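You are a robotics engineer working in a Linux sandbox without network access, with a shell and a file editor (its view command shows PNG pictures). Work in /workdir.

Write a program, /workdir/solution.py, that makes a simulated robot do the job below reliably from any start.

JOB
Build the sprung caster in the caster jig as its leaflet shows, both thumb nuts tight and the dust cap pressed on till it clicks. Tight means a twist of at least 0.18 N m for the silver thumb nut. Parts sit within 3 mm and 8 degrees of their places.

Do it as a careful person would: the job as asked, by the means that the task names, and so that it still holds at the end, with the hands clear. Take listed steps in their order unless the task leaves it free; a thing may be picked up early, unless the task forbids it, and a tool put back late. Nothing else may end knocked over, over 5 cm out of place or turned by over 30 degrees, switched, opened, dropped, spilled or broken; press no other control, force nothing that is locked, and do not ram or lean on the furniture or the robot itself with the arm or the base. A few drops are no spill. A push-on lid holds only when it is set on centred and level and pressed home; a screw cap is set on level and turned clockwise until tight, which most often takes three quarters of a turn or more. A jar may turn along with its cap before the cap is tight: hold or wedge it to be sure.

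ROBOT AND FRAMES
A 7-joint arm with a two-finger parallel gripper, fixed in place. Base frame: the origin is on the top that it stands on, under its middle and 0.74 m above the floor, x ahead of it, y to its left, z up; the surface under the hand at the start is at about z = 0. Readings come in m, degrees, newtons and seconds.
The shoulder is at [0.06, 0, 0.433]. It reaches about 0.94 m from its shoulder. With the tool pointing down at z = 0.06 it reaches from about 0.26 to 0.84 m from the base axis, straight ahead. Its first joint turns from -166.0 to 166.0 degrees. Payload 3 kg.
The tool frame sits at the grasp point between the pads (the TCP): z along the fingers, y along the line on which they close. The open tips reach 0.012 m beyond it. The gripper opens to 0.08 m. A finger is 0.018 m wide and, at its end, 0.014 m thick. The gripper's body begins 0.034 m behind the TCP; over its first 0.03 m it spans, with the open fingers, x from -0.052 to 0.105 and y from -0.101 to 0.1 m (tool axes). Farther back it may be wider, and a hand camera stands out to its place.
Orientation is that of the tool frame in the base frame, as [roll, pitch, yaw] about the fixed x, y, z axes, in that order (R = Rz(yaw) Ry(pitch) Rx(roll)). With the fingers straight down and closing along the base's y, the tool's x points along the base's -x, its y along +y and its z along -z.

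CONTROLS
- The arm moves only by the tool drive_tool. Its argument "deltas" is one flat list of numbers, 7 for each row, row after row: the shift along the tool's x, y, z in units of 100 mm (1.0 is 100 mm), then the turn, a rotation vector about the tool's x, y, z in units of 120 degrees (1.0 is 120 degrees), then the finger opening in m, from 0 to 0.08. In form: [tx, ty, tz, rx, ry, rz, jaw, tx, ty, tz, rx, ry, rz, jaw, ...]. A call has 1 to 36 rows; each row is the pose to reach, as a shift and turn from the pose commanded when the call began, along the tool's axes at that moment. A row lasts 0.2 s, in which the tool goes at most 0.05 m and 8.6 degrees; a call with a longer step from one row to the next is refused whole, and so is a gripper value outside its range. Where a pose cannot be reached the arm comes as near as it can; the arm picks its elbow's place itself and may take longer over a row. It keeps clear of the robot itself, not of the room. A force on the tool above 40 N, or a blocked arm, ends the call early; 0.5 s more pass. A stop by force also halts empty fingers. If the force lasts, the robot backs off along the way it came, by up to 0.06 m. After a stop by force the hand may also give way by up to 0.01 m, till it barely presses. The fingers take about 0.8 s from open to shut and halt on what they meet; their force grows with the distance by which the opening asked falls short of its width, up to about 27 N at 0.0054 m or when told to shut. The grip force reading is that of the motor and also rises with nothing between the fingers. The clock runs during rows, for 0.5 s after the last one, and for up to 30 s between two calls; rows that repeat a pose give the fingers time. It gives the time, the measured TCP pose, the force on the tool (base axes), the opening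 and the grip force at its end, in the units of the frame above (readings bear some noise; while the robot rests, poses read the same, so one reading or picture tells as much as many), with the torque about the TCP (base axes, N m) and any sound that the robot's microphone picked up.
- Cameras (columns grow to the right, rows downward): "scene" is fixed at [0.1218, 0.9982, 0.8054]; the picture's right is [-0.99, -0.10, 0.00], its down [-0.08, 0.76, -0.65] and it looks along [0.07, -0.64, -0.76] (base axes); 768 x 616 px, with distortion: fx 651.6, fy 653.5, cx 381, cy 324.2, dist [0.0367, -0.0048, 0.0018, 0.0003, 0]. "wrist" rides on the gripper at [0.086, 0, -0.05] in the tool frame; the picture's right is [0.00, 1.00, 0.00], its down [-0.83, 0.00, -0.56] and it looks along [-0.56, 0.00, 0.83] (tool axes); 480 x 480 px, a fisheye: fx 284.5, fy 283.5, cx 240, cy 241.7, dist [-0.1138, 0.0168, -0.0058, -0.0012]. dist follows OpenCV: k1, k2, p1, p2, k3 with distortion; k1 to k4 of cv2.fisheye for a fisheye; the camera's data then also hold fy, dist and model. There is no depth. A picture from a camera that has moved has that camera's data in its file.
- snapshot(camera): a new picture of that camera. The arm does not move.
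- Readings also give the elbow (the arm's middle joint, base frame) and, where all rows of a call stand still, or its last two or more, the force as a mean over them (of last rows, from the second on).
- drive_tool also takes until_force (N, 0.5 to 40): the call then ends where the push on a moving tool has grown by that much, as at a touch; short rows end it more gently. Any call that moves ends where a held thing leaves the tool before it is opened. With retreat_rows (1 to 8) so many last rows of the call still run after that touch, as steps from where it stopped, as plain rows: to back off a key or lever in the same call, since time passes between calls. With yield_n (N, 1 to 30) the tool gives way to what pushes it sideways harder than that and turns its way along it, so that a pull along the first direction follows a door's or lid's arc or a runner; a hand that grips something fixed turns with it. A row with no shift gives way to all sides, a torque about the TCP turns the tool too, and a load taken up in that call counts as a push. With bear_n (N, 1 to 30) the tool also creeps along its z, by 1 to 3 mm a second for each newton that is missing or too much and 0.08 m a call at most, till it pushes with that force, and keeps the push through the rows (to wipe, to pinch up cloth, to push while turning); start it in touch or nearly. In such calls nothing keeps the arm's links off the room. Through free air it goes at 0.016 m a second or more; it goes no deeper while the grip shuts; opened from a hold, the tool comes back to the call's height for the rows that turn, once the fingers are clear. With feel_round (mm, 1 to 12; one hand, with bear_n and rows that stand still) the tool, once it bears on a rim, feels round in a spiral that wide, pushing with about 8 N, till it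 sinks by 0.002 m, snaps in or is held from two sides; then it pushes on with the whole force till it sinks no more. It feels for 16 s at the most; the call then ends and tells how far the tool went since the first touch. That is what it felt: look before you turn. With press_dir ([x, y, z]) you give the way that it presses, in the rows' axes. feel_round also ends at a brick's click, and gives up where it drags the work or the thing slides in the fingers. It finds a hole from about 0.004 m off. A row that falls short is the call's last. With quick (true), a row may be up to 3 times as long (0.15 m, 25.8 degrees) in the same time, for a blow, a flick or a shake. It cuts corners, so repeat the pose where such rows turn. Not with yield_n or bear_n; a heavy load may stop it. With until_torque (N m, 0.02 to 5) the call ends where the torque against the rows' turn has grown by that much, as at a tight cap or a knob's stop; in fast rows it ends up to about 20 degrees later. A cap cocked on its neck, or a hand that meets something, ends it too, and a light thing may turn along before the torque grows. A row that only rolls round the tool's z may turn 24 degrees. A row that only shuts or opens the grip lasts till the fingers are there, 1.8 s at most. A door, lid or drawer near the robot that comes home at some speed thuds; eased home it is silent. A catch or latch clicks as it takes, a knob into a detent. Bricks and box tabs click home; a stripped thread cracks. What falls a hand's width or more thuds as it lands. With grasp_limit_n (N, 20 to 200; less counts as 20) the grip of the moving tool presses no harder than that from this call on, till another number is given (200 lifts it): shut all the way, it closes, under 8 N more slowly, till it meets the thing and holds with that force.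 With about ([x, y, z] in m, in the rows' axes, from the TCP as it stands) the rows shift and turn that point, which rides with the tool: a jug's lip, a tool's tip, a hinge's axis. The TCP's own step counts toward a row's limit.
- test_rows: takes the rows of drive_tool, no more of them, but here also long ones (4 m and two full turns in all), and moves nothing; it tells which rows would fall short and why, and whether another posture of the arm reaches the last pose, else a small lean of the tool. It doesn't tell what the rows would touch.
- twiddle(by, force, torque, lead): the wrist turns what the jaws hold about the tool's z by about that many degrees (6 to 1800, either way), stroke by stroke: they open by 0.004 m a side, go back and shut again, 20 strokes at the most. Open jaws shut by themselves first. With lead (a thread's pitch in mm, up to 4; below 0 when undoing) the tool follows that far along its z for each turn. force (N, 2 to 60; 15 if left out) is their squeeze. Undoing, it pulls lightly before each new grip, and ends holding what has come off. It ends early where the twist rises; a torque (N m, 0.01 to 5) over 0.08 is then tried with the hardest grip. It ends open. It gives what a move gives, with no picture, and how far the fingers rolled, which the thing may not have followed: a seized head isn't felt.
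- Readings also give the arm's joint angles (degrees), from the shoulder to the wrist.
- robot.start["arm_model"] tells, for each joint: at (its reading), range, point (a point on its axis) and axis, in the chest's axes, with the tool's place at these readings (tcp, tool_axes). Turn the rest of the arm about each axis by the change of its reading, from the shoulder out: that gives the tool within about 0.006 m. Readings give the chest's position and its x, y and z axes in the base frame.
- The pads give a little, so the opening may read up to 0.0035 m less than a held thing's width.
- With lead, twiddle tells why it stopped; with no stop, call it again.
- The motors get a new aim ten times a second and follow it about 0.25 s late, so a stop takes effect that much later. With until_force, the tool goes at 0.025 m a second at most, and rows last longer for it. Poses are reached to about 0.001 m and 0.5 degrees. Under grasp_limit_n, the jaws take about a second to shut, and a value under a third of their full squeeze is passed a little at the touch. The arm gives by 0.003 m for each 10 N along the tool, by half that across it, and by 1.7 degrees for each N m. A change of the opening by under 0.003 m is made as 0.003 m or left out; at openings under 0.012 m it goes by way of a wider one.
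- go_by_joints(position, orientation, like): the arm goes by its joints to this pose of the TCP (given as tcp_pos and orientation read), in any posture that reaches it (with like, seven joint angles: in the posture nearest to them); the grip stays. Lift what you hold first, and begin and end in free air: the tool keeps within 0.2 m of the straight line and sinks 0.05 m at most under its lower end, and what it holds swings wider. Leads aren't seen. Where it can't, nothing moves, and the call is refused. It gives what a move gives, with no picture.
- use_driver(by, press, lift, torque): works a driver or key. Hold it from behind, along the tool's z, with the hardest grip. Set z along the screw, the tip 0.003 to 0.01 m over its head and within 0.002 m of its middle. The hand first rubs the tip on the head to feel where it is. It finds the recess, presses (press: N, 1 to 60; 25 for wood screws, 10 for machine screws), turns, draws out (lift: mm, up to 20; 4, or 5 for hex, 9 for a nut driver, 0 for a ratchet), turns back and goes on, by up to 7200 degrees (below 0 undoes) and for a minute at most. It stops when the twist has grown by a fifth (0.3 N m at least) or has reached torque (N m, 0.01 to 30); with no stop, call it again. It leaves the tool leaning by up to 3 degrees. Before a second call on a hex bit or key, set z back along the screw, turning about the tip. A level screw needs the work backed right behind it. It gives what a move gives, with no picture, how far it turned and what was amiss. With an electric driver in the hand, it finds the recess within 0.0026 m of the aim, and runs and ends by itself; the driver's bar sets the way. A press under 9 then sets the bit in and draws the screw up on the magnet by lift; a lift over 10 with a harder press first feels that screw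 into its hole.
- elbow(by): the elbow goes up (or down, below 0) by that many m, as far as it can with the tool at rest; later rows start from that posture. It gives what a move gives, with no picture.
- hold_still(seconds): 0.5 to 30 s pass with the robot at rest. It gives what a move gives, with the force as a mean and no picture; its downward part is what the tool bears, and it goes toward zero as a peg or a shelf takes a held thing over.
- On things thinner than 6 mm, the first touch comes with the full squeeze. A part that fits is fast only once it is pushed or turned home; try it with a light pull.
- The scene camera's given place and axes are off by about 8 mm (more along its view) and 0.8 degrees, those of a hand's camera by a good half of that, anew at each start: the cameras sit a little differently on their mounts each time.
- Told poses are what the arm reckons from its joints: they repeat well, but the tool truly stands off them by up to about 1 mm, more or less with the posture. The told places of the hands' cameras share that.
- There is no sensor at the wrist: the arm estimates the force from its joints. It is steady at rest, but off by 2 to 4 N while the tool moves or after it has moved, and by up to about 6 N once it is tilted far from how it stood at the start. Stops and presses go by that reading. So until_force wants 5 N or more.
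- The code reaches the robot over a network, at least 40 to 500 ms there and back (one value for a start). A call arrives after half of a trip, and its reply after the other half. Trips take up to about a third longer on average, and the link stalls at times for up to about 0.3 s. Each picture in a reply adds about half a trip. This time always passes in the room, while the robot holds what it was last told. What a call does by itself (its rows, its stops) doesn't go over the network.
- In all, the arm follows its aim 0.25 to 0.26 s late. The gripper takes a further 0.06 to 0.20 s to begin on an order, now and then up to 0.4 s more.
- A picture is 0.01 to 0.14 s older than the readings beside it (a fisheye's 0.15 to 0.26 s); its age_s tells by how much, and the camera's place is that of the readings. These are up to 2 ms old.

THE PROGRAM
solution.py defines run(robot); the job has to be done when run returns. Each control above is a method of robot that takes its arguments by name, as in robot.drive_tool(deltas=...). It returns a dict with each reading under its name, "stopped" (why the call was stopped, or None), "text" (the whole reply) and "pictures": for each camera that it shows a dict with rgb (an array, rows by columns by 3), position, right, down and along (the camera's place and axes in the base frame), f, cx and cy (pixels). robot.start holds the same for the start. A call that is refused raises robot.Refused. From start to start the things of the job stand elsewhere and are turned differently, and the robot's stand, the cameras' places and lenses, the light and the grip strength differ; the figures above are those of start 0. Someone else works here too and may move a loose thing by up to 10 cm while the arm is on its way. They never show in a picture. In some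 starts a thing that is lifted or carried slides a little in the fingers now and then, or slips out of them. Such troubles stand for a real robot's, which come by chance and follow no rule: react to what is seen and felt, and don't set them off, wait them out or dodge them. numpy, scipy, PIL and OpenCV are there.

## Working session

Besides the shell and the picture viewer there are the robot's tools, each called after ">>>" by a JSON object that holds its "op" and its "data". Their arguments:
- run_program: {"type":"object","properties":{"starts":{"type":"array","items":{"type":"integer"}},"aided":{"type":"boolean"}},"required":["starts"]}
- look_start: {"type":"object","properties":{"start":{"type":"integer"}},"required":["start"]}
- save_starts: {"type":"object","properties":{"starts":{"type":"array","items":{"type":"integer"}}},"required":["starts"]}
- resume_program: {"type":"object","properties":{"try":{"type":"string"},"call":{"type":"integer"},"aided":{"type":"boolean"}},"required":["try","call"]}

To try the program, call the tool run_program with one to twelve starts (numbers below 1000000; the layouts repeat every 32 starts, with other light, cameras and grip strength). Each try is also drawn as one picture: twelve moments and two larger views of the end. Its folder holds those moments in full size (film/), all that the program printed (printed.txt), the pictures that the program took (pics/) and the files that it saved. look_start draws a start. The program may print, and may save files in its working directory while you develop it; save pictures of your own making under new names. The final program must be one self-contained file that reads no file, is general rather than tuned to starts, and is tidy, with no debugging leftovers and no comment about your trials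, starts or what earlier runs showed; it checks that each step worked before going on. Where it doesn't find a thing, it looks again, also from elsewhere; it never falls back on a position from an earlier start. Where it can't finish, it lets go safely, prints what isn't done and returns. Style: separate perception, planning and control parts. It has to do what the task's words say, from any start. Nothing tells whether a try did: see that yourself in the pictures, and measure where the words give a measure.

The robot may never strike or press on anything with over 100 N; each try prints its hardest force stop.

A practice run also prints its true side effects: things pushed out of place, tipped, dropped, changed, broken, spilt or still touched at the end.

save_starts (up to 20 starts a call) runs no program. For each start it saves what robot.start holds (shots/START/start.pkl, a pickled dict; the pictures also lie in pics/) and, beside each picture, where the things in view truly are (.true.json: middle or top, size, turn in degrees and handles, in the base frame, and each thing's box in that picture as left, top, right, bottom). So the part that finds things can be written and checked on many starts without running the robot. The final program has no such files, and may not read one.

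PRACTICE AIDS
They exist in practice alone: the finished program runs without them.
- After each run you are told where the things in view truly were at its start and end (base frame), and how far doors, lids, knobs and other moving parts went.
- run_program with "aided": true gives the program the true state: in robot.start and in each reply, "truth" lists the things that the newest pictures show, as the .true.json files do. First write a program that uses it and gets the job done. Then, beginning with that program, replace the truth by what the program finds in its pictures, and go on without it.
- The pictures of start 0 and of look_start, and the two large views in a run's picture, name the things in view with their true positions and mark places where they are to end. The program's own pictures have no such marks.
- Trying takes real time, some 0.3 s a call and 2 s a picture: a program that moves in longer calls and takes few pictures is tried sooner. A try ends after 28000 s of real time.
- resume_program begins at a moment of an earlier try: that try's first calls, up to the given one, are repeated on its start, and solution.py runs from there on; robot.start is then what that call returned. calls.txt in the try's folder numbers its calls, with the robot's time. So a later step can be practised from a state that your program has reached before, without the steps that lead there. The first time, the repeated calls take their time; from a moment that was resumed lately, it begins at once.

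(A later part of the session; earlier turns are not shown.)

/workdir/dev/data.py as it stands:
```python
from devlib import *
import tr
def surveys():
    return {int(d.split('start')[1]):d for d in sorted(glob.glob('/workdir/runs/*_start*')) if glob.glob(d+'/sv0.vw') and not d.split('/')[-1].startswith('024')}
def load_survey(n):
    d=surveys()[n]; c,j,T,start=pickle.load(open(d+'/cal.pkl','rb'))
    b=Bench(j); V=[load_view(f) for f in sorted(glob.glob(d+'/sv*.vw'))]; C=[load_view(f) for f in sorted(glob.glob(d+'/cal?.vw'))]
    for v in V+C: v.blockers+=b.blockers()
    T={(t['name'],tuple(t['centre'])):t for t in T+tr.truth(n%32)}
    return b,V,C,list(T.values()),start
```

```bash
cd /workdir; cat src/20_view.py dev/tracing.py dev/vw.py dev/build.py dev/header.txt
```

```text
# =============================================================================
# Perception: pictures and the fitting of shapes to their edges
# =============================================================================

class View:
    """One picture with its lens and the pose of its camera."""

    def __init__(self, picture, correction=np.eye(4)):
        u, _, vt = np.linalg.svd(np.column_stack([picture["right"], picture["down"], picture["along"]]))
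        self.told = pose(picture["position"], u @ vt)
        self.pose = self.told @ correction
        self.focal = np.array([picture["f"], picture.get("fy", picture["f"])], float)
        self.centre = np.array([picture["cx"], picture["cy"]], float)
        self.dist = np.array(picture.get("dist", np.zeros(5)), float)
        self.fisheye = picture.get("model") == "fisheye"
        self.rgb = np.asarray(picture["rgb"])
        self.usable = np.zeros(self.rgb.shape[:2], np.uint8)
        self.usable[3:-3, 3:-3] = 1
        self.blockers = []
        self._slopes = self._edge_maps = None

    @property
    def eye(self):
        return self.pose[:3, 3]

    def pixel_of(self, q):
        """Pixels of points given in the camera's frame."""
        if self.fisheye:
            radius = np.hypot(q[..., 0], q[..., 1]) + 1e-12
            angle = np.minimum(np.arctan2(radius, q[..., 2]), 1.35)
            bent = angle * np.polyval([*self.dist[3::-1], 1], angle ** 2)
            return q[..., :2] * (bent / radius)[..., None] * self.focal + self.centre
        depth = np.maximum(q[..., 2], 1e-3)
        x, y = np.clip(q[..., 0] / depth, -1.5, 1.5), np.clip(q[..., 1] / depth, -1.5, 1.5)
        k1, k2, p1, p2, k3 = self.dist
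        r2 = x * x + y * y
        radial = 1 + r2 * (k1 + r2 * (k2 + r2 * k3))
        flat = [x * radial + 2 * p1 * x * y + p2 * (r2 + 2 * x * x), y * radial + p1 * (r2 + 2 * y * y) + 2 * p2 * x * y]
        return np.stack(flat, -1) * self.focal + self.centre

    def project(self, points):
        return self.pixel_of(apply(inverse(self.pose), points))

    def ray(self, pixels):
        flat = (np.asarray(pixels, float) - self.centre) / self.focal
        if self.fisheye:
            bent = np.hypot(flat[..., 0], flat[..., 1]) + 1e-12
            angle = bent
            for _ in range(12):
                angle = np.minimum(bent / np.polyval([*self.dist[3::-1], 1], angle ** 2), 1.35)
            q = np.concatenate([flat * (np.sin(angle) / bent)[..., None], np.cos(angle)[..., None]], -1)
        else:
            flat = cv2.undistortPoints(flat.reshape(-1, 1, 2), np.eye(3), self.dist).reshape(flat.shape)
            q = unit(np.concatenate([flat, np.ones_like(flat[..., :1])], -1))
        return q @ self.pose[:3, :3].T

    def at_height(self, pixels, z):
        ray = self.ray(pixels)
        return self.eye + ray * ((z - self.eye[2]) / np.minimum(ray[..., 2], -1e-3))[..., None]

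    def shows(self, pixels):
        return sample(self.usable, pixels, cv2.INTER_NEAREST) > 0

    def sees(self, points):
        """Which points lie in the picture with none of the blockers in front of them."""
        seen = self.shows(self.project(points))
        for shape, where in self.blockers:
            seen[seen] = ~shape.hides(apply(inverse(where), points[seen]), apply(inverse(where), self.eye))
        return seen

    def behind(self, shape, where):
        """A copy of the view for use on what lies round and behind this shape."""
        view = copy(self)
        view.blockers = self.blockers + [(shape, where)]
        return view

    def silhouette(self, shape, where, first_body=0):
        mask = np.zeros_like(self.usable)
        for _, corners in shape.bodies[first_body:]:
            pixels = np.round(self.project(apply(where, corners)) * 16).astype(np.int32)
            cv2.fillConvexPoly(mask, cv2.convexHull(pixels), 1, shift=4)
        return mask

    def slopes(self):
        """Colour gradients, along the columns and along the rows."""
        if self._slopes is None:
            toned = np.sqrt(self.rgb.astype(np.float32) / max(float(np.percentile(self.rgb, 90)), 40.0) + 0.02)
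            red, green, blue = cv2.split(toned)
            channels = [cv2.GaussianBlur((red + green + blue) / 3, (0, 0), 0.6),
                        cv2.GaussianBlur(red - blue, (0, 0), 0.8) * 0.8,
                        cv2.GaussianBlur(green - (red + blue) / 2, (0, 0), 0.8) * 0.8]
            colour = cv2.merge(channels)
            self._slopes = cv2.Scharr(colour, -1, 1, 0) / 32, cv2.Scharr(colour, -1, 0, 1) / 32
        return self._slopes

    def edge_maps(self):
        """For eight directions, how near each pixel is to a clear edge that faces that way."""
        if self._edge_maps is None:
            across, down = self.slopes()
            strength = np.array([np.linalg.norm(across * np.cos(a) + down * np.sin(a), axis=2) for a in np.arange(8) * np.pi / 8])
            aligned = (strength / (strength.max(0) + 1e-6)) ** 4 * np.clip((strength - 0.008) / 0.04, 0, 1)
            self._edge_maps = np.array([cv2.GaussianBlur(cv2.dilate(m, np.ones((2, 2))), (0, 0), 1.0) for m in aligned])
        return self._edge_maps


def sample(image, pixels, mode=cv2.INTER_LINEAR):
    """The image's values at an array of (column, row) places; zero outside."""
    pixels = np.asarray(pixels, np.float32)
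    count = pixels.size // 2
    padded = np.zeros((count // 1024 + 1, 1024, 2), np.float32)
    padded.reshape(-1, 2)[:count] = pixels.reshape(-1, 2)
    values = cv2.remap(image, padded, None, mode)
    return values.reshape(-1, *image.shape[2:])[:count].reshape(*pixels.shape[:-1], *image.shape[2:])


def edges_in_view(shape, view, in_camera):
    """The shape's edge pieces that the picture should show: index, pixel, normal and weight."""
    index, weight = shape.visible(inverse(in_camera)[:3, 3])
    points = apply(in_camera, shape.points[index])
    half = shape.spans[index] @ in_camera[:3, :3].T / 2
    pixel = view.pixel_of(points)
    along = view.pixel_of(points + half) - view.pixel_of(points - half)
    keep = view.sees(apply(view.pose, points))
    weight = weight * np.minimum(np.linalg.norm(along, axis=1), 6.0) / 3.0
    return index[keep], pixel[keep], unit(along[keep, ::-1] * [1, -1]), weight[keep]


def edge_strength(view, pixel, normal):
    """How sharply the colour changes along the normal at these pixels."""
    across, down = view.slopes()
    slope = sample(across, pixel) * normal[..., :1] + sample(down, pixel) * normal[..., 1:]
    return np.linalg.norm(slope, axis=-1)


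def nearest_edges(view, pixel, normal, reach):
    """For each pixel the offset along its normal to the likeliest edge, and how clear that edge is."""
    step = 0.5
    offsets = np.arange(-reach - step, reach + 1.5 * step, step)
    line = pixel[:, None] + offsets[:, None] * normal[:, None]
    side = normal[:, None, ::-1] * [1, -1]
    strength = sum(edge_strength(view, line + k * side, normal[:, None]) for k in (-1, 0, 1)) / 3
    left, middle, right = strength[:, :-2], strength[:, 1:-1], strength[:, 2:]
    merit = np.sqrt(middle) * np.exp(-0.7 * (offsets[1:-1] / reach) ** 2) * (middle >= left) * (middle > right)
    best = np.arange(len(pixel)), merit.argmax(1)
    bend = np.minimum(left[best] - 2 * middle[best] + right[best], -1e-9)
    offset = offsets[1:-1][best[1]] + step * np.clip((left[best] - right[best]) / (2 * bend), -1, 1)
    return offset, np.clip((middle[best] - 0.008) / 0.025, 0, 1) * (merit[best] > 0)


def solve_edges(shape, views, in_camera, spread, reaches):
    """Find the parameters for which in_camera(parameters, view) lays the shape on the pictures' edges.

    The spread tells how far each parameter may stray from zero. Returns the parameters and
    the share of the expected edges that the pictures bear out.
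    """
    free = np.flatnonzero(spread)
    values, support, spread = np.zeros(len(spread)), 0.0, np.asarray(spread, float)[free]
    for reach in reaches:
        rows, offsets, weights, expected = [], [], [], 1e-9
        for view in views:
            index, pixel, normal, weight = edges_in_view(shape, view, in_camera(values, view))
            if len(index) == 0:
                continue
            offset, clarity = nearest_edges(view, pixel, normal, reach)
            nudged = view.pixel_of(np.array([apply(in_camera(values + 1e-5 * e, view), shape.points[index])
                                             for e in np.eye(len(values))[free]]))
            rows.append(((nudged - pixel) * normal).sum(2).T / 1e-5)
            offsets.append(offset)
            weights.append(weight * clarity)
            expected += weight.sum()
        if not rows:
            break
        rows, offsets, weights = np.vstack(rows), np.concatenate(offsets), np.concatenate(weights)
        change, scale = np.zeros(len(free)), max(0.25 * reach, 0.45)
        for _ in range(5):
            trust = weights / (1 + ((offsets - rows @ change) / scale) ** 2)
            change = np.linalg.solve(rows.T @ (rows * trust[:, None]) + np.diag(spread ** -2.0),
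                                     rows.T @ (trust * offsets) - values[free] / spread ** 2)
        values[free] += change
        support = float(weights @ np.exp(-0.5 * ((offsets - rows @ change) / 0.7) ** 2) / expected)
    return values, support


def fit(shape, views, guess, spread, reaches=(6, 4, 3, 2, 2), axes=np.eye(4), slack=0.0):
    """Refine a pose. The spread is x, y, z in mm, then turns about x, y, z in degrees, all in the given axes.

    With slack, the shape may look that many mm larger or smaller in each picture without seeming nearer or farther,
    and a picture may be a little out against the last one, the more so the further the hand has turned since.
    """
    pivot = pose(apply(guess, shape.middle), axes[:3, :3])
    from_pivot, spread, errors = inverse(pivot) @ guess, [*(np.array(spread[:3]) * MM), *np.radians(spread[3:])], {}
    for view in views if slack else ():
        sight, turned = pivot[:3, 3] - view.eye, np.linalg.norm(rotation_vector(inverse(view.pose) @ views[-1].pose))
        sideways = frame((0, 0, 0), sight)[:3, :2] * min(turned / 150, 0.5) * MM
        errors[view] = len(spread), np.column_stack([sight * slack * MM / shape.radius, sideways])
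        spread += [1, turned > 5, turned > 5]

    def in_camera(values, view):
        first, effects = errors.get(view, (0, np.zeros((3, 3))))
        return inverse(view.pose) @ pose(effects @ values[first:first + 3]) @ pivot @ nudge(values) @ from_pivot

    values, support = solve_edges(shape, views, in_camera, spread, reaches)
    return pivot @ nudge(values) @ from_pivot, support
"""dev only: logs what the job does, saves views and checkpoints"""
import lib
from harness import *
import traceback
LOG=[]; STATE={}
T0=time.time()
def log(*a):
    R=STATE['R']; print(f"[{R.n} t{STATE['rig'].arm.reading['clock']:.0f}]",*a,file=STATE['f'],flush=True)
def mm(v): return np.round(np.asarray(v)*1000,1)
def dp(A,B,shape=None):
    m=np.zeros(3) if shape is None else shape.middle
    return f"d{mm(apply(B,m)-apply(A,m))} r{np.round(rotation_vector(B@inverse(A)),1)}"
def tru(kind,near):
    c=[t for t in getattr(STATE['R'],'last_truth',[]) if KINDS.get(t['name'])==kind]
    if not c: return ''
    t=min(c,key=lambda t:distance(t['centre'],near)); return f" TRUE{mm(t['centre']-near)} tilt {t['tilt']}"
def wrap(owner,name,after=None,before=None):
    f=getattr(owner,name)
    def g(*a,**k):
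        b=before(*a,**k) if before else None
        t=time.time()
        try: r=f(*a,**k)
        except Setback as e:
            if after: log(name,'!!',e)
            raise
        if after:
            m=after(r,b,*a,**k)
            if m is not None: log(name,m,f'({time.time()-t:.0f}s)' if time.time()-t>8 else '')
        return r
    setattr(owner,name,g)
def vn(views): return 'v'+','.join(str(getattr(v,'number','?')) for v in views)
def snapped(v,b,rig):
    v.number=STATE['R'].n; point=STATE.pop('point',None)
    pickle.dump(dict(tool=v.tool,width=rig.arm.width,corr=rig.correction,point=point,jig=rig.bench and rig.bench.jig,colour=rig.bench and rig.bench.colour,
        held=rig.held and rig.held.kind,in_hand=rig.in_hand,things=rig.bench and [(t.kind,t.pose,t.seat and t.seat.name,t is rig.held) for t in rig.bench.things]),open(f'v{v.number:03d}.pkl','wb'))
def unblocked(v):
    import copy; v=copy.copy(v); v.blockers=v.blockers[:-1]; return v
def no_screwing():
    """dev: leave the nuts on top of their studs, to save real time"""
    Handler.screw=lambda s:True
    for s in SEATS:
        if s.kind=='nut' and s.bottom: s.place=moved(s.place,UP*s.bottom); s.lead-=s.bottom; s.bottom=0.
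def install():
    if STATE.get('installed'): return
    STATE['installed']=1
    wrap(Rig,'snap',snapped)
    wrap(Rig,'look',None,lambda rig,point,*a,**k:STATE.update(point=point))
    wrap(Rig,'calibrate',lambda r,b,rig:f'{r} {p6(rig.correction)}')
    wrap(Rig,'travel',lambda r,b,rig,goal,onward=():None if r else f'NO WAY to {mm(goal[:3,3])} twist {rig.arm.kinematics.twist(goal):.0f} lean {angle_between(goal[:3,2],-UP):.0f}')
    real_test=Counted.__getattr__
    def spy(s,name):
        f=real_test(s,name)
        if name!='test_rows': return f
        def g(**k):
            r=f(**k)
            if 'would fall short' in r['text']: log('test_rows',np.degrees(STATE['rig'].arm.joints).round(),len(k['deltas'])//7,r['text'][18:170])
            return r
        return g
    Counted.__getattr__=spy
    wrap(Arm,'change_posture',lambda r,b,arm,j:f'{b} -> {np.degrees(arm.joints).round()}',lambda arm,j:np.degrees(arm.joints).round())
    wrap(Arm,'drive',lambda r,b,arm,path,**k:None if not r and not arm.reading.get('heard') else f"{str(r)[:70]} F{arm.force} w{arm.width*1000:.1f} {k} {arm.reading.get('heard') or ''} {[l for l in arm.reading['text'].splitlines() if 'hardest' in l]}")
    wrap(Arm,'act',lambda r,b,arm,c,**k:f"{c} {r.get('fingers rolled')} {r['stopped']} z{arm.tool[2,3]*1000:.1f} j7 {np.degrees(arm.joints[6]):.0f} {r.get('heard') or ''}")
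    wrap(lib,'take_stock',lambda r,b,bench,views:vn(views)+' '+'; '.join(f'{t.kind} {mm(t.middle)}{tru(t.kind,t.middle)}' for t in bench.things if t.holder is None and t.seat is None))
    wrap(lib,'sightings',lambda r,b,bench,views,kind,area:f"{kind} {[(round(float(s.merit),2),mm(s.middle).round().tolist()) for s in r]}")
    wrap(lib,'track',lambda r,b,t,views,*a:f"{t.kind} {vn(views)} {r} {dp(b,t.pose,t.shape)} s{support_for(t.shape,views[-1],t.pose):.2f}{tru(t.kind,t.middle)}",lambda t,*a:t.pose)
    wrap(Scout,'inspect',lambda r,b,s,t:f"{t.kind} {r and vn(r)} {dp(b,t.pose,t.shape)} at {mm(t.middle)} tilt {angle_between(t.pose[:3,2],UP):.0f} steady {t.steady} s{r and round(fit(t.shape,r,t.pose,(.1,)*6,(2,))[1],2)}{tru(t.kind,t.middle)}",lambda s,t:t.pose)
    wrap(lib,'track_assembly',lambda r,b,bench,view,seat:f"{vn([view])} {dp(b,bench.pose_of(seat.host))} {STATE.pop('sup','')}",lambda bench,view,seat:(STATE.pop('sup',''),bench.pose_of(seat.host))[1])
    wrap(lib,'track_together',lambda r,b,*a:STATE.update(sup=STATE.get('sup','')+str(r)[0]))
    wrap(Handler,'_feel',lambda r,b,h,seat:f"{r} gap {h._gap(seat)*1000:.1f} {dp(b,h.arm.tool)} "+' | '.join(l for l in h.arm.reading['text'].splitlines() if not l.startswith(('tcp_pos','orientation','joint','elbow','chest','moment','gripper_','clock','truth')))[:300],lambda h,s:h.arm.tool)
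    wrap(lib,'track_in_hand',lambda r,b,shape,view,ih,sp:None if sp[0]!=1 else f"{vn([view])} {dp(ih,r[0],shape)} s{r[1]:.2f}"+tru(STATE['rig'].held.kind,apply(view.tool@r[0],shape.middle)))
    wrap(lib,'gap_in_seat',lambda r,b,bench,views,seat:f"{seat.name} {vn(views)} gap {r[0]*1000:.1f} {dp(bench.home(seat)[0],r[1])} s{r[2]:.2f}{tru(seat.kind,apply(r[1],SHAPES[seat.kind].middle))}")
    wrap(Handler,'grasp',lambda r,b,h,t,g,v:f"{t.kind} {r} style {g.style} w{h.arm.width*1000:.1f} twist {h.arm.kinematics.twist(h.arm.tool):.0f} lean {angle_between(h.arm.tool[:3,2],-UP):.0f}")
    wrap(Handler,'push',lambda r,b,h,seat:f"{seat.name} {r} gap {h._gap(seat)*1000:.1f} short {h.short*1000:.0f} twist {h.arm.kinematics.twist(h.arm.tool):.0f} F{h.arm.force}")
    wrap(Handler,'park',lambda r,b,h,*a:'done')
    wrap(Handler,'_tighten',lambda r,b,h:f'{r:.3f} now {h.arm.twisting:.3f}')
    wrap(Handler,'haul',lambda r,b,h,bd,hl:f'{bd.kind} {r} w{hl.grip.width*1000:.0f} plan {mm(hl.shifts[-1])} {dp(b,bd.pose)}',lambda h,bd,hl:bd.pose)
    wrap(lib,'track_board',lambda r,b,bench,v,bd:f'{bd.kind} {vn([v])} {r} {dp(b,bd.pose)}',lambda bench,v,bd:bd.pose)
    wrap(Handler,'_look_at_load',lambda r,b,h:f"{vn([r])} {dp(b,h.rig.in_hand,h.rig.held.shape)} s{support_for(h.rig.held.shape,unblocked(r),r.tool@h.rig.in_hand):.2f}",lambda h:h.rig.in_hand)
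    wrap(Handler,'_check_hold',lambda *a:None)
    def ck(job,seat):
        log('=====',seat.name,f'real {time.time()-T0:.0f} cpu {time.process_time():.0f}'); R=job.rig.arm.robot; job.rig.arm.robot=None
        try: pickle.dump((R.n,job,SEATS),open(f'ck{SEATS.index(seat):02d}.pkl','wb'))
        finally: job.rig.arm.robot=R
    def budget(scout,kind):
        STATE['searches']=STATE.get('searches',0)+1
        if STATE['searches']>3: raise RuntimeError('too many searches')
    wrap(Scout,'search',lambda r,b,s,k:k,budget)
    wrap(Job,'fill',lambda *a:None,ck)
    wrap(Job,'_make_way',lambda *a:'done'); wrap(Job,'_put_aside',lambda r,b,j,t:f'{t.kind} {r}')
def begin(robot,job=None,n=0):
    install(); R=STATE['R']=Counted(robot,n); STATE['f']=open('log.txt','a')
    if job is None: job=Job(R)
    job.rig.arm.robot=R; STATE['rig']=job.rig
    return job
def traced_run(robot):
    t0=time.time(); job=begin(robot); Job.__init__=lambda s,r:s.__dict__.update(job.__dict__)
    try: lib.run(STATE['R'])
    except Exception: log(traceback.format_exc()); print(traceback.format_exc()[-300:])
    log('END'); print(f'real {time.time()-t0:.0f}s cpu {time.process_time():.0f}s')
def resumed(robot,path):
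    n,job,seats=pickle.load(open(path,'rb')); SEATS[:]=seats
    for t in job.rig.bench.things: t.shape=SHAPES[t.kind]
    return begin(robot,job,n)
"""dev: load traced views.  python vw.py RUN n n n ... -> dev/v.png crops with model overlay"""
from devlib import *
def rundir(r): return glob.glob(f'/workdir/runs/{r}')[0] if '_' in r else r
def tv(run,n):
    d=rundir(run); m=pickle.load(open(f'{d}/v{n:03d}.pkl','rb'))
    num=lambda f:int(''.join(c for c in f.split('/')[-1] if c.isdigit()))
    back=sorted(map(num,glob.glob(d+'/v*.pkl')))[::-1].index(n); f=sorted(glob.glob(d+'/pics/*_wrist.json'),key=num)[::-1][back]
    p=json.load(open(f)); p['rgb']=cv2.imread(f[:-4]+'png')[:,:,::-1].copy()
    v=hand_view(p,m['tool'],m['width'],m['corr']); v.meta=m; v.number=n
    if m['jig'] is not None:
        b=Bench(m['jig']); b.colour=m['colour']
        for k,P,seat,held in m['things']:
            t=Thing(k,P); t.seat=next((s for s in SEATS if s.name==seat),None); b.things.append(t)
            if held: v.held=t
        v.bench=b; v.blockers+=b.blockers()
    return v
def crop(v,point,size=120,sc=3,items=(),gamma=.7):
    if items: return draw(v,items,size,sc,centre=v.project(point),gamma=gamma)
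    o=v.project(point)-size/2; M=np.array([[sc,0,-o[0]*sc],[0,sc,-o[1]*sc]],float)
    im=cv2.warpAffine(np.ascontiguousarray(v.rgb[:,:,::-1]),M,(int(size*sc),int(size*sc)),flags=cv2.INTER_CUBIC)
    return (255*(im/255.)**gamma).astype(np.uint8)
def save(ims,n): cv2.imwrite('/workdir/dev/v.png',mont(ims,n))
if __name__=='__main__':
    size=int(sys.argv[1]); ims=[]
    for a in sys.argv[2:]:
        if '_' in a: run=a; continue
        v=tv(run,int(a)); p=v.meta['point']
        if p is None: p=apply(v.tool,[0,0,.012])
        ims.append(crop(v,p,size,360/size)); cv2.putText(ims[-1],a,(4,14),0,.5,(0,255,255),1)
    save(ims,min(len(ims),4))
"""python build.py [dev|noscrew|final]: write /workdir/solution.py"""
import glob,sys
mode=sys.argv[1]
if mode=='final':
    text=open('/workdir/dev/header.txt').read()+''.join(open(f).read() for f in sorted(glob.glob('/workdir/src/*.py')))
else:
    text="import sys\nsys.path.insert(0,'/workdir/dev')\nfrom tracing import *\n"+("no_screwing()\n" if mode=='noscrew' else "")+"run=traced_run\n"
open('/workdir/solution.py','w').write(text)
"""Builds the sprung caster in the caster jig, in the order of its leaflet.

Perception lays shapes of the jig, the boards and the parts on the edges in the cameras' pictures.
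Planning chooses grips, routes and places to look from over a height map of the bench.
Control takes each part to its seat, feels it home and looks at the result before it goes on.
"""
```

```bash
cd /workdir; nproc; free -g | head -2; cat dev/t_plan.py; cat src/65_grips.py
```

```text
2
               total        used        free      shared  buff/cache   available
Mem:               3           0           3           0           0           3
from data import *
BS=pickle.load(open('/workdir/dev/benches.pkl','rb'))
def bench_for(s):
    start=pickle.load(open(f'/workdir/shots/{s}/start.pkl','rb')); J,things=BS[s]; b=Bench(J)
    for k,P in things:
        if not any(t.kind==k and distance(t.pose[:3,3],P[:3,3])<.01 for t in b.things): b.things.append(Thing(k,P))
    if not b.loose('leaflet'): b.things.append(Thing('leaflet',J@shift(.05,.40)))
    return b,Kinematics(start)
def sty(g): return 'rough' if g.style=='rough' else f"{g.style[0] if g.style[0]=='endways' else ''}p{g.style[1]}d{g.style[2]}"+('1stud' if g.width<.01 else '')
def do_haul(b,H,h):
    b.hauled_from.setdefault(H.board.kind,H.board.pose); M=h.motions[-1]; g,a=H.strayed(M)
    for t in H.cargo: t.pose=M@t.pose
    return f"haul(w{h.grip.width*1000:.0f} {(h.shifts[-1,:2]*1000).round()} n{len(h.shifts)-1} off{g*1000:.0f}/{a:.0f})"
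def do_park(b,th,p):
    T=p.goals[0][0]; th.pose=T@turn_onto(settled(th.kind,T[2,:3]),T[2,:3]); th.pose=set_on_floor(b,th.shape,pose(axes=th.pose[:3,:3]),th.middle)
    if p.grip.style=='rough':
        W=p.where@p.grip.tool; R=RoughGrips(None,None,Thing(th.kind,p.where)); pu,sk=R._purchase(W[None])
        return f'rough(lean{angle_between(W[:3,2],-UP):.0f} purchase{pu[0]*1000:.1f} skew{sk[0]:.0f})'
    return f'park({sty(p.grip)},t{angle_between(T[:3,2],UP):.0f})'
if __name__=='__main__':
  for s in [int(a) for a in sys.argv[1:]] or range(32):
    b,kin=bench_for(s); out=[]; t0=time.time()
    for seat in SEATS[1:]:
        for th in b.loose(seat.kind):
            if distance(th.middle,b.jig[:3,3])<.2 and not GripPlanner(kin,b.foreseen(seat),th,seat).picks:
                p=next(GripPlanner(kin,b,th,seat).by_parking(),None)
                if p: out.append(f'early {th.kind} '+do_park(b,th,p))
    for seat in SEATS:
        th=b.loose(seat.kind)[0]; note=''
        for k in range(5):
            P=GripPlanner(kin,b,th,seat); d=next(P.direct(),None)
            if d:
                g=d.grip; c=next(c for c,w,gg in P.picks if gg is g and w is d.where)
                if note or c>3.2 or angle_between((d.where@g.tool)[:3,2],-UP)>25: out.append(f'{seat.name}:{note}{sty(g)} c{c:.1f}')
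                break
            p=next(P.by_parking(),None)
            if p is None:
                t1=time.time(); H=[HaulPlanner(kin,b,B) for B in b.boards() if th in b.riders(B)]; hs=H and H[0].uncovering(th)
                if hs: note+=do_haul(b,H[0],hs[0])+f'{time.time()-t1:.0f}s '; continue
                p=next(P.by_rough_grip(),None); note+=f'{time.time()-t1:.0f}s'
            if p is None: out.append(f'{seat.name}:{note}**NONE{len(P.picks)}** at {th.middle.round(3)}'); break
            note+=do_park(b,th,p)
        else: out.append(f'{seat.name}:{note}**LOOP**')
        th.pose=b.home(seat)[0]; th.seat=seat
    for B in b.boards():
        H=HaulPlanner(kin,b,B)
        if H.strayed(np.eye(4))[0]>.035: t1=time.time(); hs=H.returning(); out.append('back '+(do_haul(b,H,hs[0]) if hs else '**NONE**')+f'{time.time()-t1:.0f}s')
    print(s,'; '.join(out),f'{time.time()-t0:.0f}s',flush=True)


# =============================================================================
# Planning: how to take hold of a part and where to let go of it
# =============================================================================

# For round parts: the width, the height on the axis where the pads meet it, and how far that spot
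# may lie beyond the TCP, the best first (mm).
ROUND_GRIPS = {
    "spacer": (14.2, 0, (8, 10)), "bearing": (21.2, 0, (8, 10, 11.5)), "tube": (12.5, 0, (7, 9, 10.5)),
    "wheel": (57.4, 0, (5, 7)), "bumper": (21.2, 8, (2, 6, 9)), "nut": (25.2, 3, (5, 7, 9)),
    "barrel": (31.4, 0, (3, 6)), "cap": (31.2, 3.5, (3, 6)),
}
# For the others: the width, the spot between the pads, the headings of the lines they may close on, the depths, a cost.
OTHER_GRIPS = {
    "studded leg": [(72.2, (31.0, 9.0, 42), [16.2], (0, 8), 0), (34.5, (64.9, 5.0, 38), [102.5], (0, 5), 1)]
                   + [(7.7, (*stud, 45), range(0, 180, 15), (0,), 4) for stud in (AXLE, PIVOT)],
    "plain leg": [(48.5, (33.0, 3.2, 3), [95.5], (6, 8, 10.6), 0)],
    "crown": [(30.0, (22, 0, 28), [90], (5, 0), 0)],
}
HOVER = 0.05


class Grip:
    """A way to hold a part: the tool's pose in the part's frame. Grips of one style differ only by a turn about a round part's axis."""

    def __init__(self, tool, width, cost, style, wide=None):
        self.tool, self.width, self.cost, self.style = tool, width * MM, cost, style
        self.wide = wide or min(self.width + 0.012, 0.08)
        self.loose = wide or min(self.width + 0.006, 0.08)


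def pinches(width, spot, closing, depths, cost, name):
    """The grips that close on a spot along that heading, with the hand pitched in any way."""
    return [Grip(hand_pose(np.array(spot) * MM, closing - 90, pitch) @ shift(z=-depth * MM), width, cost + 0.3 * order,
                 (name, pitch, depth)) for pitch in range(-170, 181, 10) for order, depth in enumerate(depths)]


@lru_cache(None)
def grips(kind):
    """Every grip on this kind of part."""
    if kind not in ROUND:
        return [grip for width, spot, closings, depths, cost in OTHER_GRIPS[kind] for closing in closings for flip in (0, 180)
                for grip in pinches(width, spot, closing + flip, depths, cost, (spot, closing + flip))]
    width, height, depths = ROUND_GRIPS[kind]
    length = np.ptp(SHAPES[kind].points[:, 2]) / MM
    across = [grip for closing in range(0, 360, 15) for grip in pinches(width, (0, 0, height), closing, depths, 0, "across")]
    by_corners = [Grip(grip.tool @ shift(x=side * 0.006), width, 1, ("corner", side, grip.style[1])) for side in (-1, 1)
                  for closing in range(0, 360, 15) for grip in pinches(width, (0, 0, height), closing, (11,), 0, None)]
    endways = [Grip(turn("x", side) @ grip.tool, length, grip.cost, ("endways", side, grip.style[2]))
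               for side in (-90, 90) for grip in pinches(length, (0, 0, 0), 90, depths, 1, None)]
    return across + endways + (by_corners if kind == "nut" else [])


def way_in(tools):
    """The upward direction along which the open fingers pass on both sides of a part."""
    return unit(UP - tools[..., :3, 1] * tools[..., 2:3, 1])


def awkwardness(kinematics, tools):
    """A cost for leaning and twisting the hand; infinite where it would lean too far."""
    lean, roll = angle_between(tools[:, :3, 2], -UP), np.abs(90 - angle_between(tools[:, :3, 1], UP))
    twist = kinematics.twist(tools)
    cost = lean / 15 + roll / 10 + np.abs(twist - 25) / 200 + np.maximum(np.abs(twist - 45) - 115, 0) / 15
    return np.where((lean < 65) & (roll < 32), cost, np.inf)


def rate_approach(kinematics, obstacles, tools, openings, costs, ways=None, length=HOVER):
    """Add to the costs of these poses, which the hand comes to from that far along their ways; infinite where it can't."""
    costs = costs + awkwardness(kinematics, tools)
    openings = np.broadcast_to(openings, len(tools))
    ways = length * (way_in(tools) if ways is None else np.broadcast_to(ways, (len(tools), 3)))
    trials = [(TIGHT, share, np.inf) for share in (0, 0.2, 0.45, 0.7, 1)] + [(FAIR, 0, 2.0), (ROOMY, 0, 0.6)]
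    for margin, share, penalty in trials:
        left = np.isfinite(costs)
        room = obstacles.headroom(moved(tools[left], ways[left] * share), openings[left], margin)
        costs[left] += np.where(room < -1e-4, penalty, 0)
    for share in (0, 1):
        left = np.isfinite(costs)
        costs[left] += obstacles.strain(kinematics, moved(tools[left], ways[left] * share)) / 2
    return costs


class RoughGrips:
    """Grips by the very edges of the pads, with the hand askew, which still do to fetch a round part out of a corner."""

    def __init__(self, kinematics, obstacles, thing):
        self.kinematics, self.obstacles, self.thing = kinematics, obstacles, thing
        self.width = ROUND_GRIPS[thing.kind][0]
        corners = thing.shape.corners()
        widest = corners[np.hypot(corners[:, 0], corners[:, 1]) > (self.width / 2 - 1) * MM, 2]
        self.band = np.arange(widest.min(), widest.max(), 0.5 * MM)

    def _tools(self, trials):
        """A trial is the hand's facing, pitch and roll, and the x and z of the part's middle in the tool's frame."""
        tools = np.tile(pose(self.thing.middle), (len(trials), 1, 1))
        tools[:, :3, :3] = Rotation.from_euler("ZYX", trials[:, :3], degrees=True).as_matrix() @ hand_pose((0, 0, 0), 0)[:3, :3]
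        return moved(tools, -tools[:, :3, 0] * trials[:, 3:4] - tools[:, :3, 2] * trials[:, 4:5])

    def _purchase(self, tools):
        """How long a line each pad has on the part's side, the shorter of the two, and how far askew they meet it."""
        axis, closing = self.thing.pose[:3, 2], tools[:, :3, 1]
        side = unit(closing - np.outer(closing @ axis, axis)) * self.width * MM / 2
        lines = apply(self.thing.pose, np.outer(self.band, UP)) + np.stack([side, -side], 1)[:, :, None]
        x, _, z = np.einsum("nsbj,njk->knsb", lines - tools[:, None, None, :3, 3], tools[:, :3, :3])
        on_pad = (np.abs(x) < 0.007) & (-0.005 < z) & (z < 0.0115)
        return on_pad.sum(2).min(1) * 0.5 * MM, np.abs(90 - angle_between(closing, axis))

    def _opening(self, skew):
        return np.minimum(self.width * MM + 0.008 + 0.003 * np.round(skew / 15), 0.08)

    def _rate(self, trials):
        """The trials' costs, and by how much the hand would have to be higher."""
        tools = self._tools(trials)
        purchase, skew = self._purchase(tools)
        costs = awkwardness(self.kinematics, tools) / 2 + skew / 10 + 0.015 / np.clip(purchase, 1e-9, 0.008)
        costs[(purchase < 0.003) | (skew > 30)] = np.inf
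        lack = np.zeros(len(tools))
        for margin, height in ((CLOSE, 0), (CLOSE, 0.02), (CLOSE, HOVER), (TIGHT, 0), (FAIR, 0)):
            left = np.isfinite(costs) & (lack < 0.02)
            poses = moved(tools[left], way_in(tools[left]) * height)
            shortfall = np.maximum(-self.obstacles.headroom(poses, self._opening(skew[left]), margin), 0)
            if margin == CLOSE:
                lack[left] = np.maximum(lack[left], shortfall)
            else:
                costs[left] += shortfall > 0
        for height in (0, HOVER):
            left = np.isfinite(costs) & (lack < 0.02)
            costs[left] += self.obstacles.strain(self.kinematics, moved(tools[left], way_in(tools[left]) * height)) / 2
        return np.where(lack < 0.02, costs + 2 * lack / MM, np.inf), lack

    def search(self):
        """The best grips that a few rounds of random trials turn up."""
        random = np.random.default_rng(len(self.thing.failed_grips))
        low, high = np.array([[0, -60, -30, -0.012, 0], [360, 60, 30, 0.012, 0.01 + self.thing.shape.radius]])
        trials = random.uniform(low, high, (40000, 5))
        for spread in (0.04, 0.03, 0.02, 0.01, 0.01):
            best = trials[cheapest(self._rate(trials)[0])[:60]]
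            if len(best) == 0:
                return []
            trials = np.vstack([best, np.repeat(best, 30, 0) + random.normal(0, spread, (30 * len(best), 5)) * (high - low)])
        costs, lack = self._rate(trials)
        tools = self._tools(trials[cheapest(np.where(lack > 0, np.inf, costs))[::20]])
        return [Grip(inverse(self.thing.pose) @ tool, self.width, 0, "rough", opening)
                for tool, opening in zip(tools, self._opening(self._purchase(tools)[1]))]


class Plan:
    """A grip, the part's pose as that grip reckons it, and goals for the part, the best first.

    A goal is a pose and how far before it the hand must stop. The pose is in the frame of the
    part's seat or, if the plan only parks the part on the bench, in the base frame.
    """

    def __init__(self, where, grip, goals, parks=False):
        self.where, self.grip, self.goals, self.parks = where, grip, goals, parks


class GripPlanner:
    """Plans the moving of one part to its seat, by way of a free place on the bench if need be."""

    def __init__(self, kinematics, bench, thing, seat):
        self.kinematics, self.bench, self.thing, self.seat = kinematics, bench, thing, seat
        self.others = Obstacles(bench, (thing,))

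    @cached_property
    def picks(self):
        """The cost, the part's pose and the grip for every way to take the part, the best first."""
        options = [(where, grip) for where in alike_poses(self.thing.kind, self.thing.pose) for grip in grips(self.thing.kind)]
        tools = np.array([where @ grip.tool for where, grip in options])
        costs = np.array([grip.cost for _, grip in options])
        for failed in self.thing.failed_grips:
            costs += 3 * (np.abs(tools - failed)[:, :3, 1:3].max((1, 2)) < 0.4)
        costs = rate_approach(self.kinematics, Obstacles(self.bench), tools, [grip.wide for _, grip in options], costs)
        return [(costs[k], *options[k]) for k in cheapest(costs)]

    @property
    def difficulty(self):
        return self.picks[0][0] if self.picks else np.inf

    def _seatings(self, styles):
        """For each of these styles of grip, the cost, the grip and the shortfall of every way to seat the part, the best first."""
        home, way = self.bench.home(self.seat)
        options = [grip for grip in grips(self.thing.kind) if grip.style in styles and (home @ grip.tool)[2, 2] < -0.6
                   and (self.thing.kind != "nut" or grip.style[:2] == ("across", 0))]
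        if not options:
            return {}
        tools, loose = home @ np.array([grip.tool for grip in options]), [grip.loose for grip in options]
        rooms = [self.others.headroom(tools, opening, TIGHT) for opening in (loose, [grip.width + 0.002 for grip in options])]
        short = -np.min(rooms, 0, initial=0)
        costs = np.where(short <= self.seat.drop + 1e-4, short / 0.02, np.inf)
        short[short < 0.001] = 0
        tools = moved(tools, np.outer(short, UP))
        costs = rate_approach(self.kinematics, self.others, tools, loose, costs, way, self.seat.lead + 0.012)
        seatings = {}
        for k in cheapest(costs):
            seatings.setdefault(options[k].style, []).append((costs[k], options[k], short[k]))
        return seatings

    def direct(self):
        """Plans that bring the part straight to its seat, the best first."""
        seatings = self._seatings({grip.style for _, _, grip in self.picks})
        picks = [pick for pick in self.picks if pick[2].style in seatings]
        for _, where, grip in sorted(picks, key=lambda pick: pick[0] + seatings[pick[2].style][0][0]):
            yield Plan(where, grip, [(alike.tool @ inverse(grip.tool), short) for _, alike, short in seatings[grip.style]])

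    @cached_property
    def _free_places(self):
        """Places on the bare bench, well within reach, the roomiest first."""
        spacing = 0.005
        grid = np.stack(np.meshgrid(np.arange(-0.44, 0.56, spacing), np.arange(BENCH_FRONT, 0.3, spacing), [0]), -1)[:, :, 0]
        places = apply(self.bench.jig, grid) * [1, 1, 0]
        heights = np.pad(self.others.relief(BARE).under(places)[1:-1, 1:-1], 1, constant_values=0.01)
        heights[distance(places, self.bench.jig[:3, 3]) < 0.07] = 0.1
        for origin in self.bench.hauled_from.values():
            heights[distance(places, origin[:3, 3]) < 0.15] = 0.02
        gap, gap_to_tall = (ndimage.distance_transform_edt(heights <= limit) * spacing for limit in (0, 0.035))
        merit = np.minimum(gap, 0.07) + np.minimum(gap_to_tall, 0.13) - 0.1 * distance(places, self.bench.jig[:3, 3])
        radius = distance(places[..., :2], self.kinematics.shoulder[:2])
        merit[(radius < 0.33) | (radius > 0.64) | (gap < self.thing.shape.radius + 0.015)] = -np.inf
        chosen = []
        while len(chosen) < 10 and np.isfinite(merit.max()):
            chosen.append(places.reshape(-1, 3)[merit.argmax()])
            merit[distance(places, chosen[-1]) < 0.04] = -np.inf
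        return chosen

    def _parkings(self, grip, held):
        """Goals that stand the part on the bench tilted as it is in the pose "held", the best first."""
        held = turn("z", -heading(-(held @ grip.tool)[:3, 0])) @ held
        outline = apply(held, self.thing.shape.points)
        held = moved(held, [*-outline.mean(0)[:2], -outline[:, 2].min()])
        short = max(TIGHT[1] - apply(held @ grip.tool, hand_points(round(grip.wide, 3)))[:, 2].min(), 0)
        if short > 0.003 or not self._free_places:
            return []
        facings = np.arange(-90, 181, 30)
        targets = np.array([pose(place) @ turn("z", self.kinematics.bearing(place) + facing) @ held
                            for place in self._free_places for facing in facings])
        costs = np.repeat(np.arange(len(self._free_places)) * 0.3, len(facings))
        costs = rate_approach(self.kinematics, self.others, moved(targets @ grip.tool, short * UP), grip.wide, costs, UP)
        return [(targets[k], short) for k in cheapest(costs)]

    def _tilts(self, grip):
        """Poses of the held part for setting it down, each with a cost for how it would topple and come to lie."""
        wanted, options = self.bench.home(self.seat)[0][2, :3], []
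        for pitch in range(-50, 71, 10):
            held = hand_pose((0, 0, 0), 0, pitch) @ inverse(grip.tool)
            rest = settled(self.thing.kind, held[2, :3])
            amiss, fall = (tilt_between(self.thing.kind, rest, other) for other in (wanted, held[2, :3]))
            options.append((amiss / 10 + fall / 8 + abs(pitch) / 60, held))
        return sorted(options, key=lambda option: option[0])

    def by_parking(self):
        """Plans that set the part down again, within easy reach and as near to the right way up as can be."""
        best_of_style = {grip.style: (cost, where, grip) for cost, where, grip in reversed(self.picks)}
        options = [(cost + more, where, grip, held) for cost, where, grip in best_of_style.values()
                   for more, held in self._tilts(grip)]
        for _, where, grip, held in sorted(options, key=lambda option: option[0]):
            goals = self._parkings(grip, held)
            if goals:
                yield Plan(where, grip, goals, parks=True)

    def by_rough_grip(self):
        """Plans that take the part as best they can and set it down in the open, tilted as it now is."""
        where = self.thing.pose
        for grip in RoughGrips(self.kinematics, self.others, self.thing).search() if self.thing.kind in ROUND else []:
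            goals = self._parkings(grip, where)
            if goals:
                yield Plan(where, grip, goals, parks=True)

    def resting_places(self, grip):
        """Goals for setting down the part that is held so."""
        return next(filter(None, (self._parkings(grip, held) for _, held in self._tilts(grip))), [])
```

```bash
cd /workdir/dev; (timeout 560 python t_plan.py > plan2.txt 2>&1 &) ; W=220 ./lg 038_start138 '===== barrel' 40 | head -60
```

```text
[498 t697] ===== barrel real 1054 cpu 82
[501 t700] track_board narrow board v501 True d[-0.1 0.4 -0.] r[-0. 0. 0.] 
[501 t700] track barrel v501 True d[0.5 -0.6 0.] r[0.1 -0. 1.1] s0.61 
[501 t700] inspect barrel v501 d[0.4 -0.1 0.] r[0.1 -0. 1.1] at [467.8 -82.3 25.6] tilt 90 steady True s0.61 
[504 t702] track barrel v501,504 True d[-0.1 0.2 -0.1] r[-0.4 0.3 -1.1] s0.69 
[507 t707] track barrel v501,504,507 True d[-0. -0.1 0.1] r[-0.6 0.4 -0.1] s0.61 
[509 t708] track_in_hand v509 d[-0.4 -0.4 -0.] r[-0. 0.2 0.1] s0.58 
[509 t708] grasp barrel True style ('across', 80, 6) w30.9 twist 69 lean 10 (10s)
[514 t714] _look_at_load v514 d[0.1 -0. 0.3] r[-0. 0.3 -0.1] s0.50 
[514 t714] track_assembly v514 d[1.6 -1. -0.] r[-0. 0. -0.9] s0.55 
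[518 t726] push barrel True gap 1.4 short 0 twist 32 F[-4.4 -5.9 4.8] (48s)
[522 t730] gap_in_seat barrel v522 gap 0.2 d[-0.5 0.2 -0.1] r[-0. -0. -0.1] s0.42 
[525 t735] gap_in_seat barrel v522,525 gap 1.3 d[-1.4 -0.5 0.1] r[0.5 0.4 -0.3] s0.41 
[528 t739] gap_in_seat barrel v522,525,528 gap 0.6 d[-0.9 0. 0.2] r[-0.1 -0.1 -0.2] s0.32 
[540 t753] sightings barrel  
[607 t859] search barrel (111s)
[617 t876] sightings barrel  
[683 t978] search barrel (106s)
[693 t995] sightings barrel  
[759 t1094] search barrel (117s)
[760 t1101] Traceback (most recent call last):
 File "/workdir/dev/tracing.py", line 95, in traced_run
 try: lib.run(STATE['R'])
 File "/workdir/src/90_job.py", line 148, in run
 job.build()
 File "/workdir/src/90_job.py", line 128, in build
 self.fill(seat)
 File "/workdir/dev/tracing.py", line 22, in g
 try: r=f(*a,**k)
 File "/workdir/src/90_job.py", line 86, in fill
 thing, views = self.scout.locate(seat.kind)
 ~~~~~~~~~~~~~~~~~^^^^^^^^^^^
 File "/workdir/src/80_scout.py", line 88, in locate
 self.search(kind)
 File "/workdir/dev/tracing.py", line 20, in g
 b=before(*a,**k) if before else None
 ~~~~~~^^^^^^^^
 File "/workdir/dev/tracing.py", line 84, in budget
 if STATE['searches']>3: raise RuntimeError('too many searches')
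 ^^^^^^^^^^^^^^^^^^^^^^^^^^^^^^^^^^^^^^^
```

```bash
cd /workdir/dev; sleep 400; cat plan2.txt
```

```text
0 studded leg:p0d0 c3.6; plain leg:p-10d6 c4.6; axle nut:park(p-1d0,t0)p0d5 c0.6; dust cap:p100d3 c3.8 13s
1 wheel:p-30d5 c3.4; plain leg:p-10d6 c4.0; axle nut:park(p-1d0,t0)p0d5 c0.6; pivot nut:3srough(lean42 purchase8.0 skew4)park(p-30d5,t0)p0d5 c0.6 14s
2 axle nut:park(p-1d-20,t0)p0d5 c0.6 7s
3 axle nut:4srough(lean38 purchase6.5 skew1)p0d5 c0.6; pivot nut:park(p1d70,t20)p0d5 c0.6 10s
4 pivot nut:park(p1d-170,t180)park(p1d-140,t110)park(p90d5,t50)park(p40d5,t0)p0d5 c0.6 6s
5 crown:park(p-10d5,t0)p0d5 c0.6; axle nut:park(p-1d20,t0)p0d5 c0.6; pivot nut:park(p-1d10,t0)p0d5 c0.6; dust cap:park(p-110d3,t90)p-90d3 c0.7 6s
6 studded leg:p0d01stud c4.7 5s
7 studded leg:p-10d8 c3.8 6s
8 studded leg:p20d01stud c6.2; crown:park(p-20d5,t0)p0d5 c0.7; plain leg:p-30d10.6 c3.3; dust cap:4srough(lean24 purchase9.5 skew0)p-90d3 c0.7 9s
9 pivot nut:2srough(lean6 purchase7.0 skew0)p0d5 c0.6; barrel:park(endwaysp90d3,t90)p80d3 c1.8; dust cap:park(endwaysp-90d6,t90)p90d3 c1.1 8s
10 pivot nut:park(p-10d5,t0)p0d5 c0.6 5s
11 studded leg:p0d01stud c4.8; plain leg:haul(w12 [44. 56.] n6 off45/15)2s p-10d6 c4.0; back haul(w12 [-47. -60.] n6 off2/1)1s 7s
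12 dust cap:park(p-110d3,t90)p-90d3 c0.6 4s
13 pivot nut:park(p10d5,t0)p0d5 c0.6 6s
14 studded leg:p0d01stud c4.9 6s
15 pivot nut:park(p-10d5,t0)p0d5 c0.6 5s
16 early nut park(p1d0,t0); plain leg:p40d8 c6.0 6s
17 studded leg:p-10d0 c4.6; crown:park(p30d5,t0)p0d5 c0.6; plain leg:haul(w12 [69. 77.] n7 off69/22)2s p-10d6 c3.9; axle nut:2srough(lean39 purchase3.5 skew10)p0d5 c0.6; back haul(w12 [-69. -70.] n7 off4/2)1s 10s
18 studded leg:p0d0 c5.1; bumper:park(p70d9,t10)p0d2 c0.6; plain leg:haul(w12 [21. 21.] n2 off20/7)1s p0d10.6 c1.6 5s
19 bumper:4srough(lean31 purchase9.0 skew6)p0d2 c0.6 9s
20 studded leg:p0d01stud c6.0; barrel:p80d3 c3.6; dust cap:park(endwaysp-90d3,t90)p90d3 c1.1 5s
21 crown:park(p40d5,t0)p0d5 c0.6; plain leg:haul(w12 [-97. -89.] n9 off122/14)1s p-10d10.6 c4.6; barrel:haul(w8 [-29.  -6.] n2 off145/14)1s park(endwaysp90d3,t90)p80d3 c1.8; dust cap:park(p-100d3,t90)p-90d3 c0.6; back haul(w12 [119.  84.] n13 off13/0)1s 9s
22 dust cap:haul(w8 [-59.   6.] n4 off59/0)7s p100d3 c1.8; back haul(w8 [60.  0.] n4 off6/0)1s 12s
23 studded leg:p0d0 c4.1; upper bearing:park(p-20d11.5,t0)p0d10 c0.9; plain leg:haul(w12 [103. -49.] n8 off97/18)2s p0d10.6 c1.8; back haul(w12 [-99.  52.] n8 off3/2)2s 9s
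24 plain leg:haul(w12 [130.  42.] n10 off82/30)1s p-10d6 c3.9; axle nut:park(p1d0,t0)p0d5 c0.6; pivot nut:park(p80d7,t30)p0d5 c0.6; back haul(w12 [-135.  -43.] n10 off1/2)1s 8s
25 studded leg:p0d01stud c5.6; axle nut:park(p-10d5,t0)p0d5 c0.6 5s
26 crown:park(p-10d5,t0)p0d5 c0.6; bumper:park(p70d6,t10)p0d2 c0.6; axle nut:park(p40d9,t0)p0d5 c0.6; dust cap:haul(w8 [-46.  38.] n4 off59/0)10s p100d3 c1.9; back haul(w8 [ 46. -38.] n4 off0/0)1s 17s
27 crown:park(p0d0,t0)p0d5 c0.6; plain leg:haul(w12 [108.  86.] n10 off89/30)2s p0d10.6 c1.8; back haul(w12 [-102.  -74.] n9 off10/2)2s 10s
28 studded leg:p-30d01stud c9.1 4s
29 studded leg:p0d01stud c5.1; axle nut:park(p-1d-20,t0)p0d5 c0.6; pivot nut:park(p-10d5,t0)p0d5 c0.6 6s
30 crown:park(p40d5,t0)p0d5 c0.6; plain leg:0s**NONE0** at [0.17  0.206 0.021]; axle nut:park(p10d5,t0)p0d5 c0.6 5s
31 axle nut:park(p-20d7,t0)p0d5 c0.6; dust cap:park(endwaysp-90d3,t90)p90d3 c1.1 5s
```

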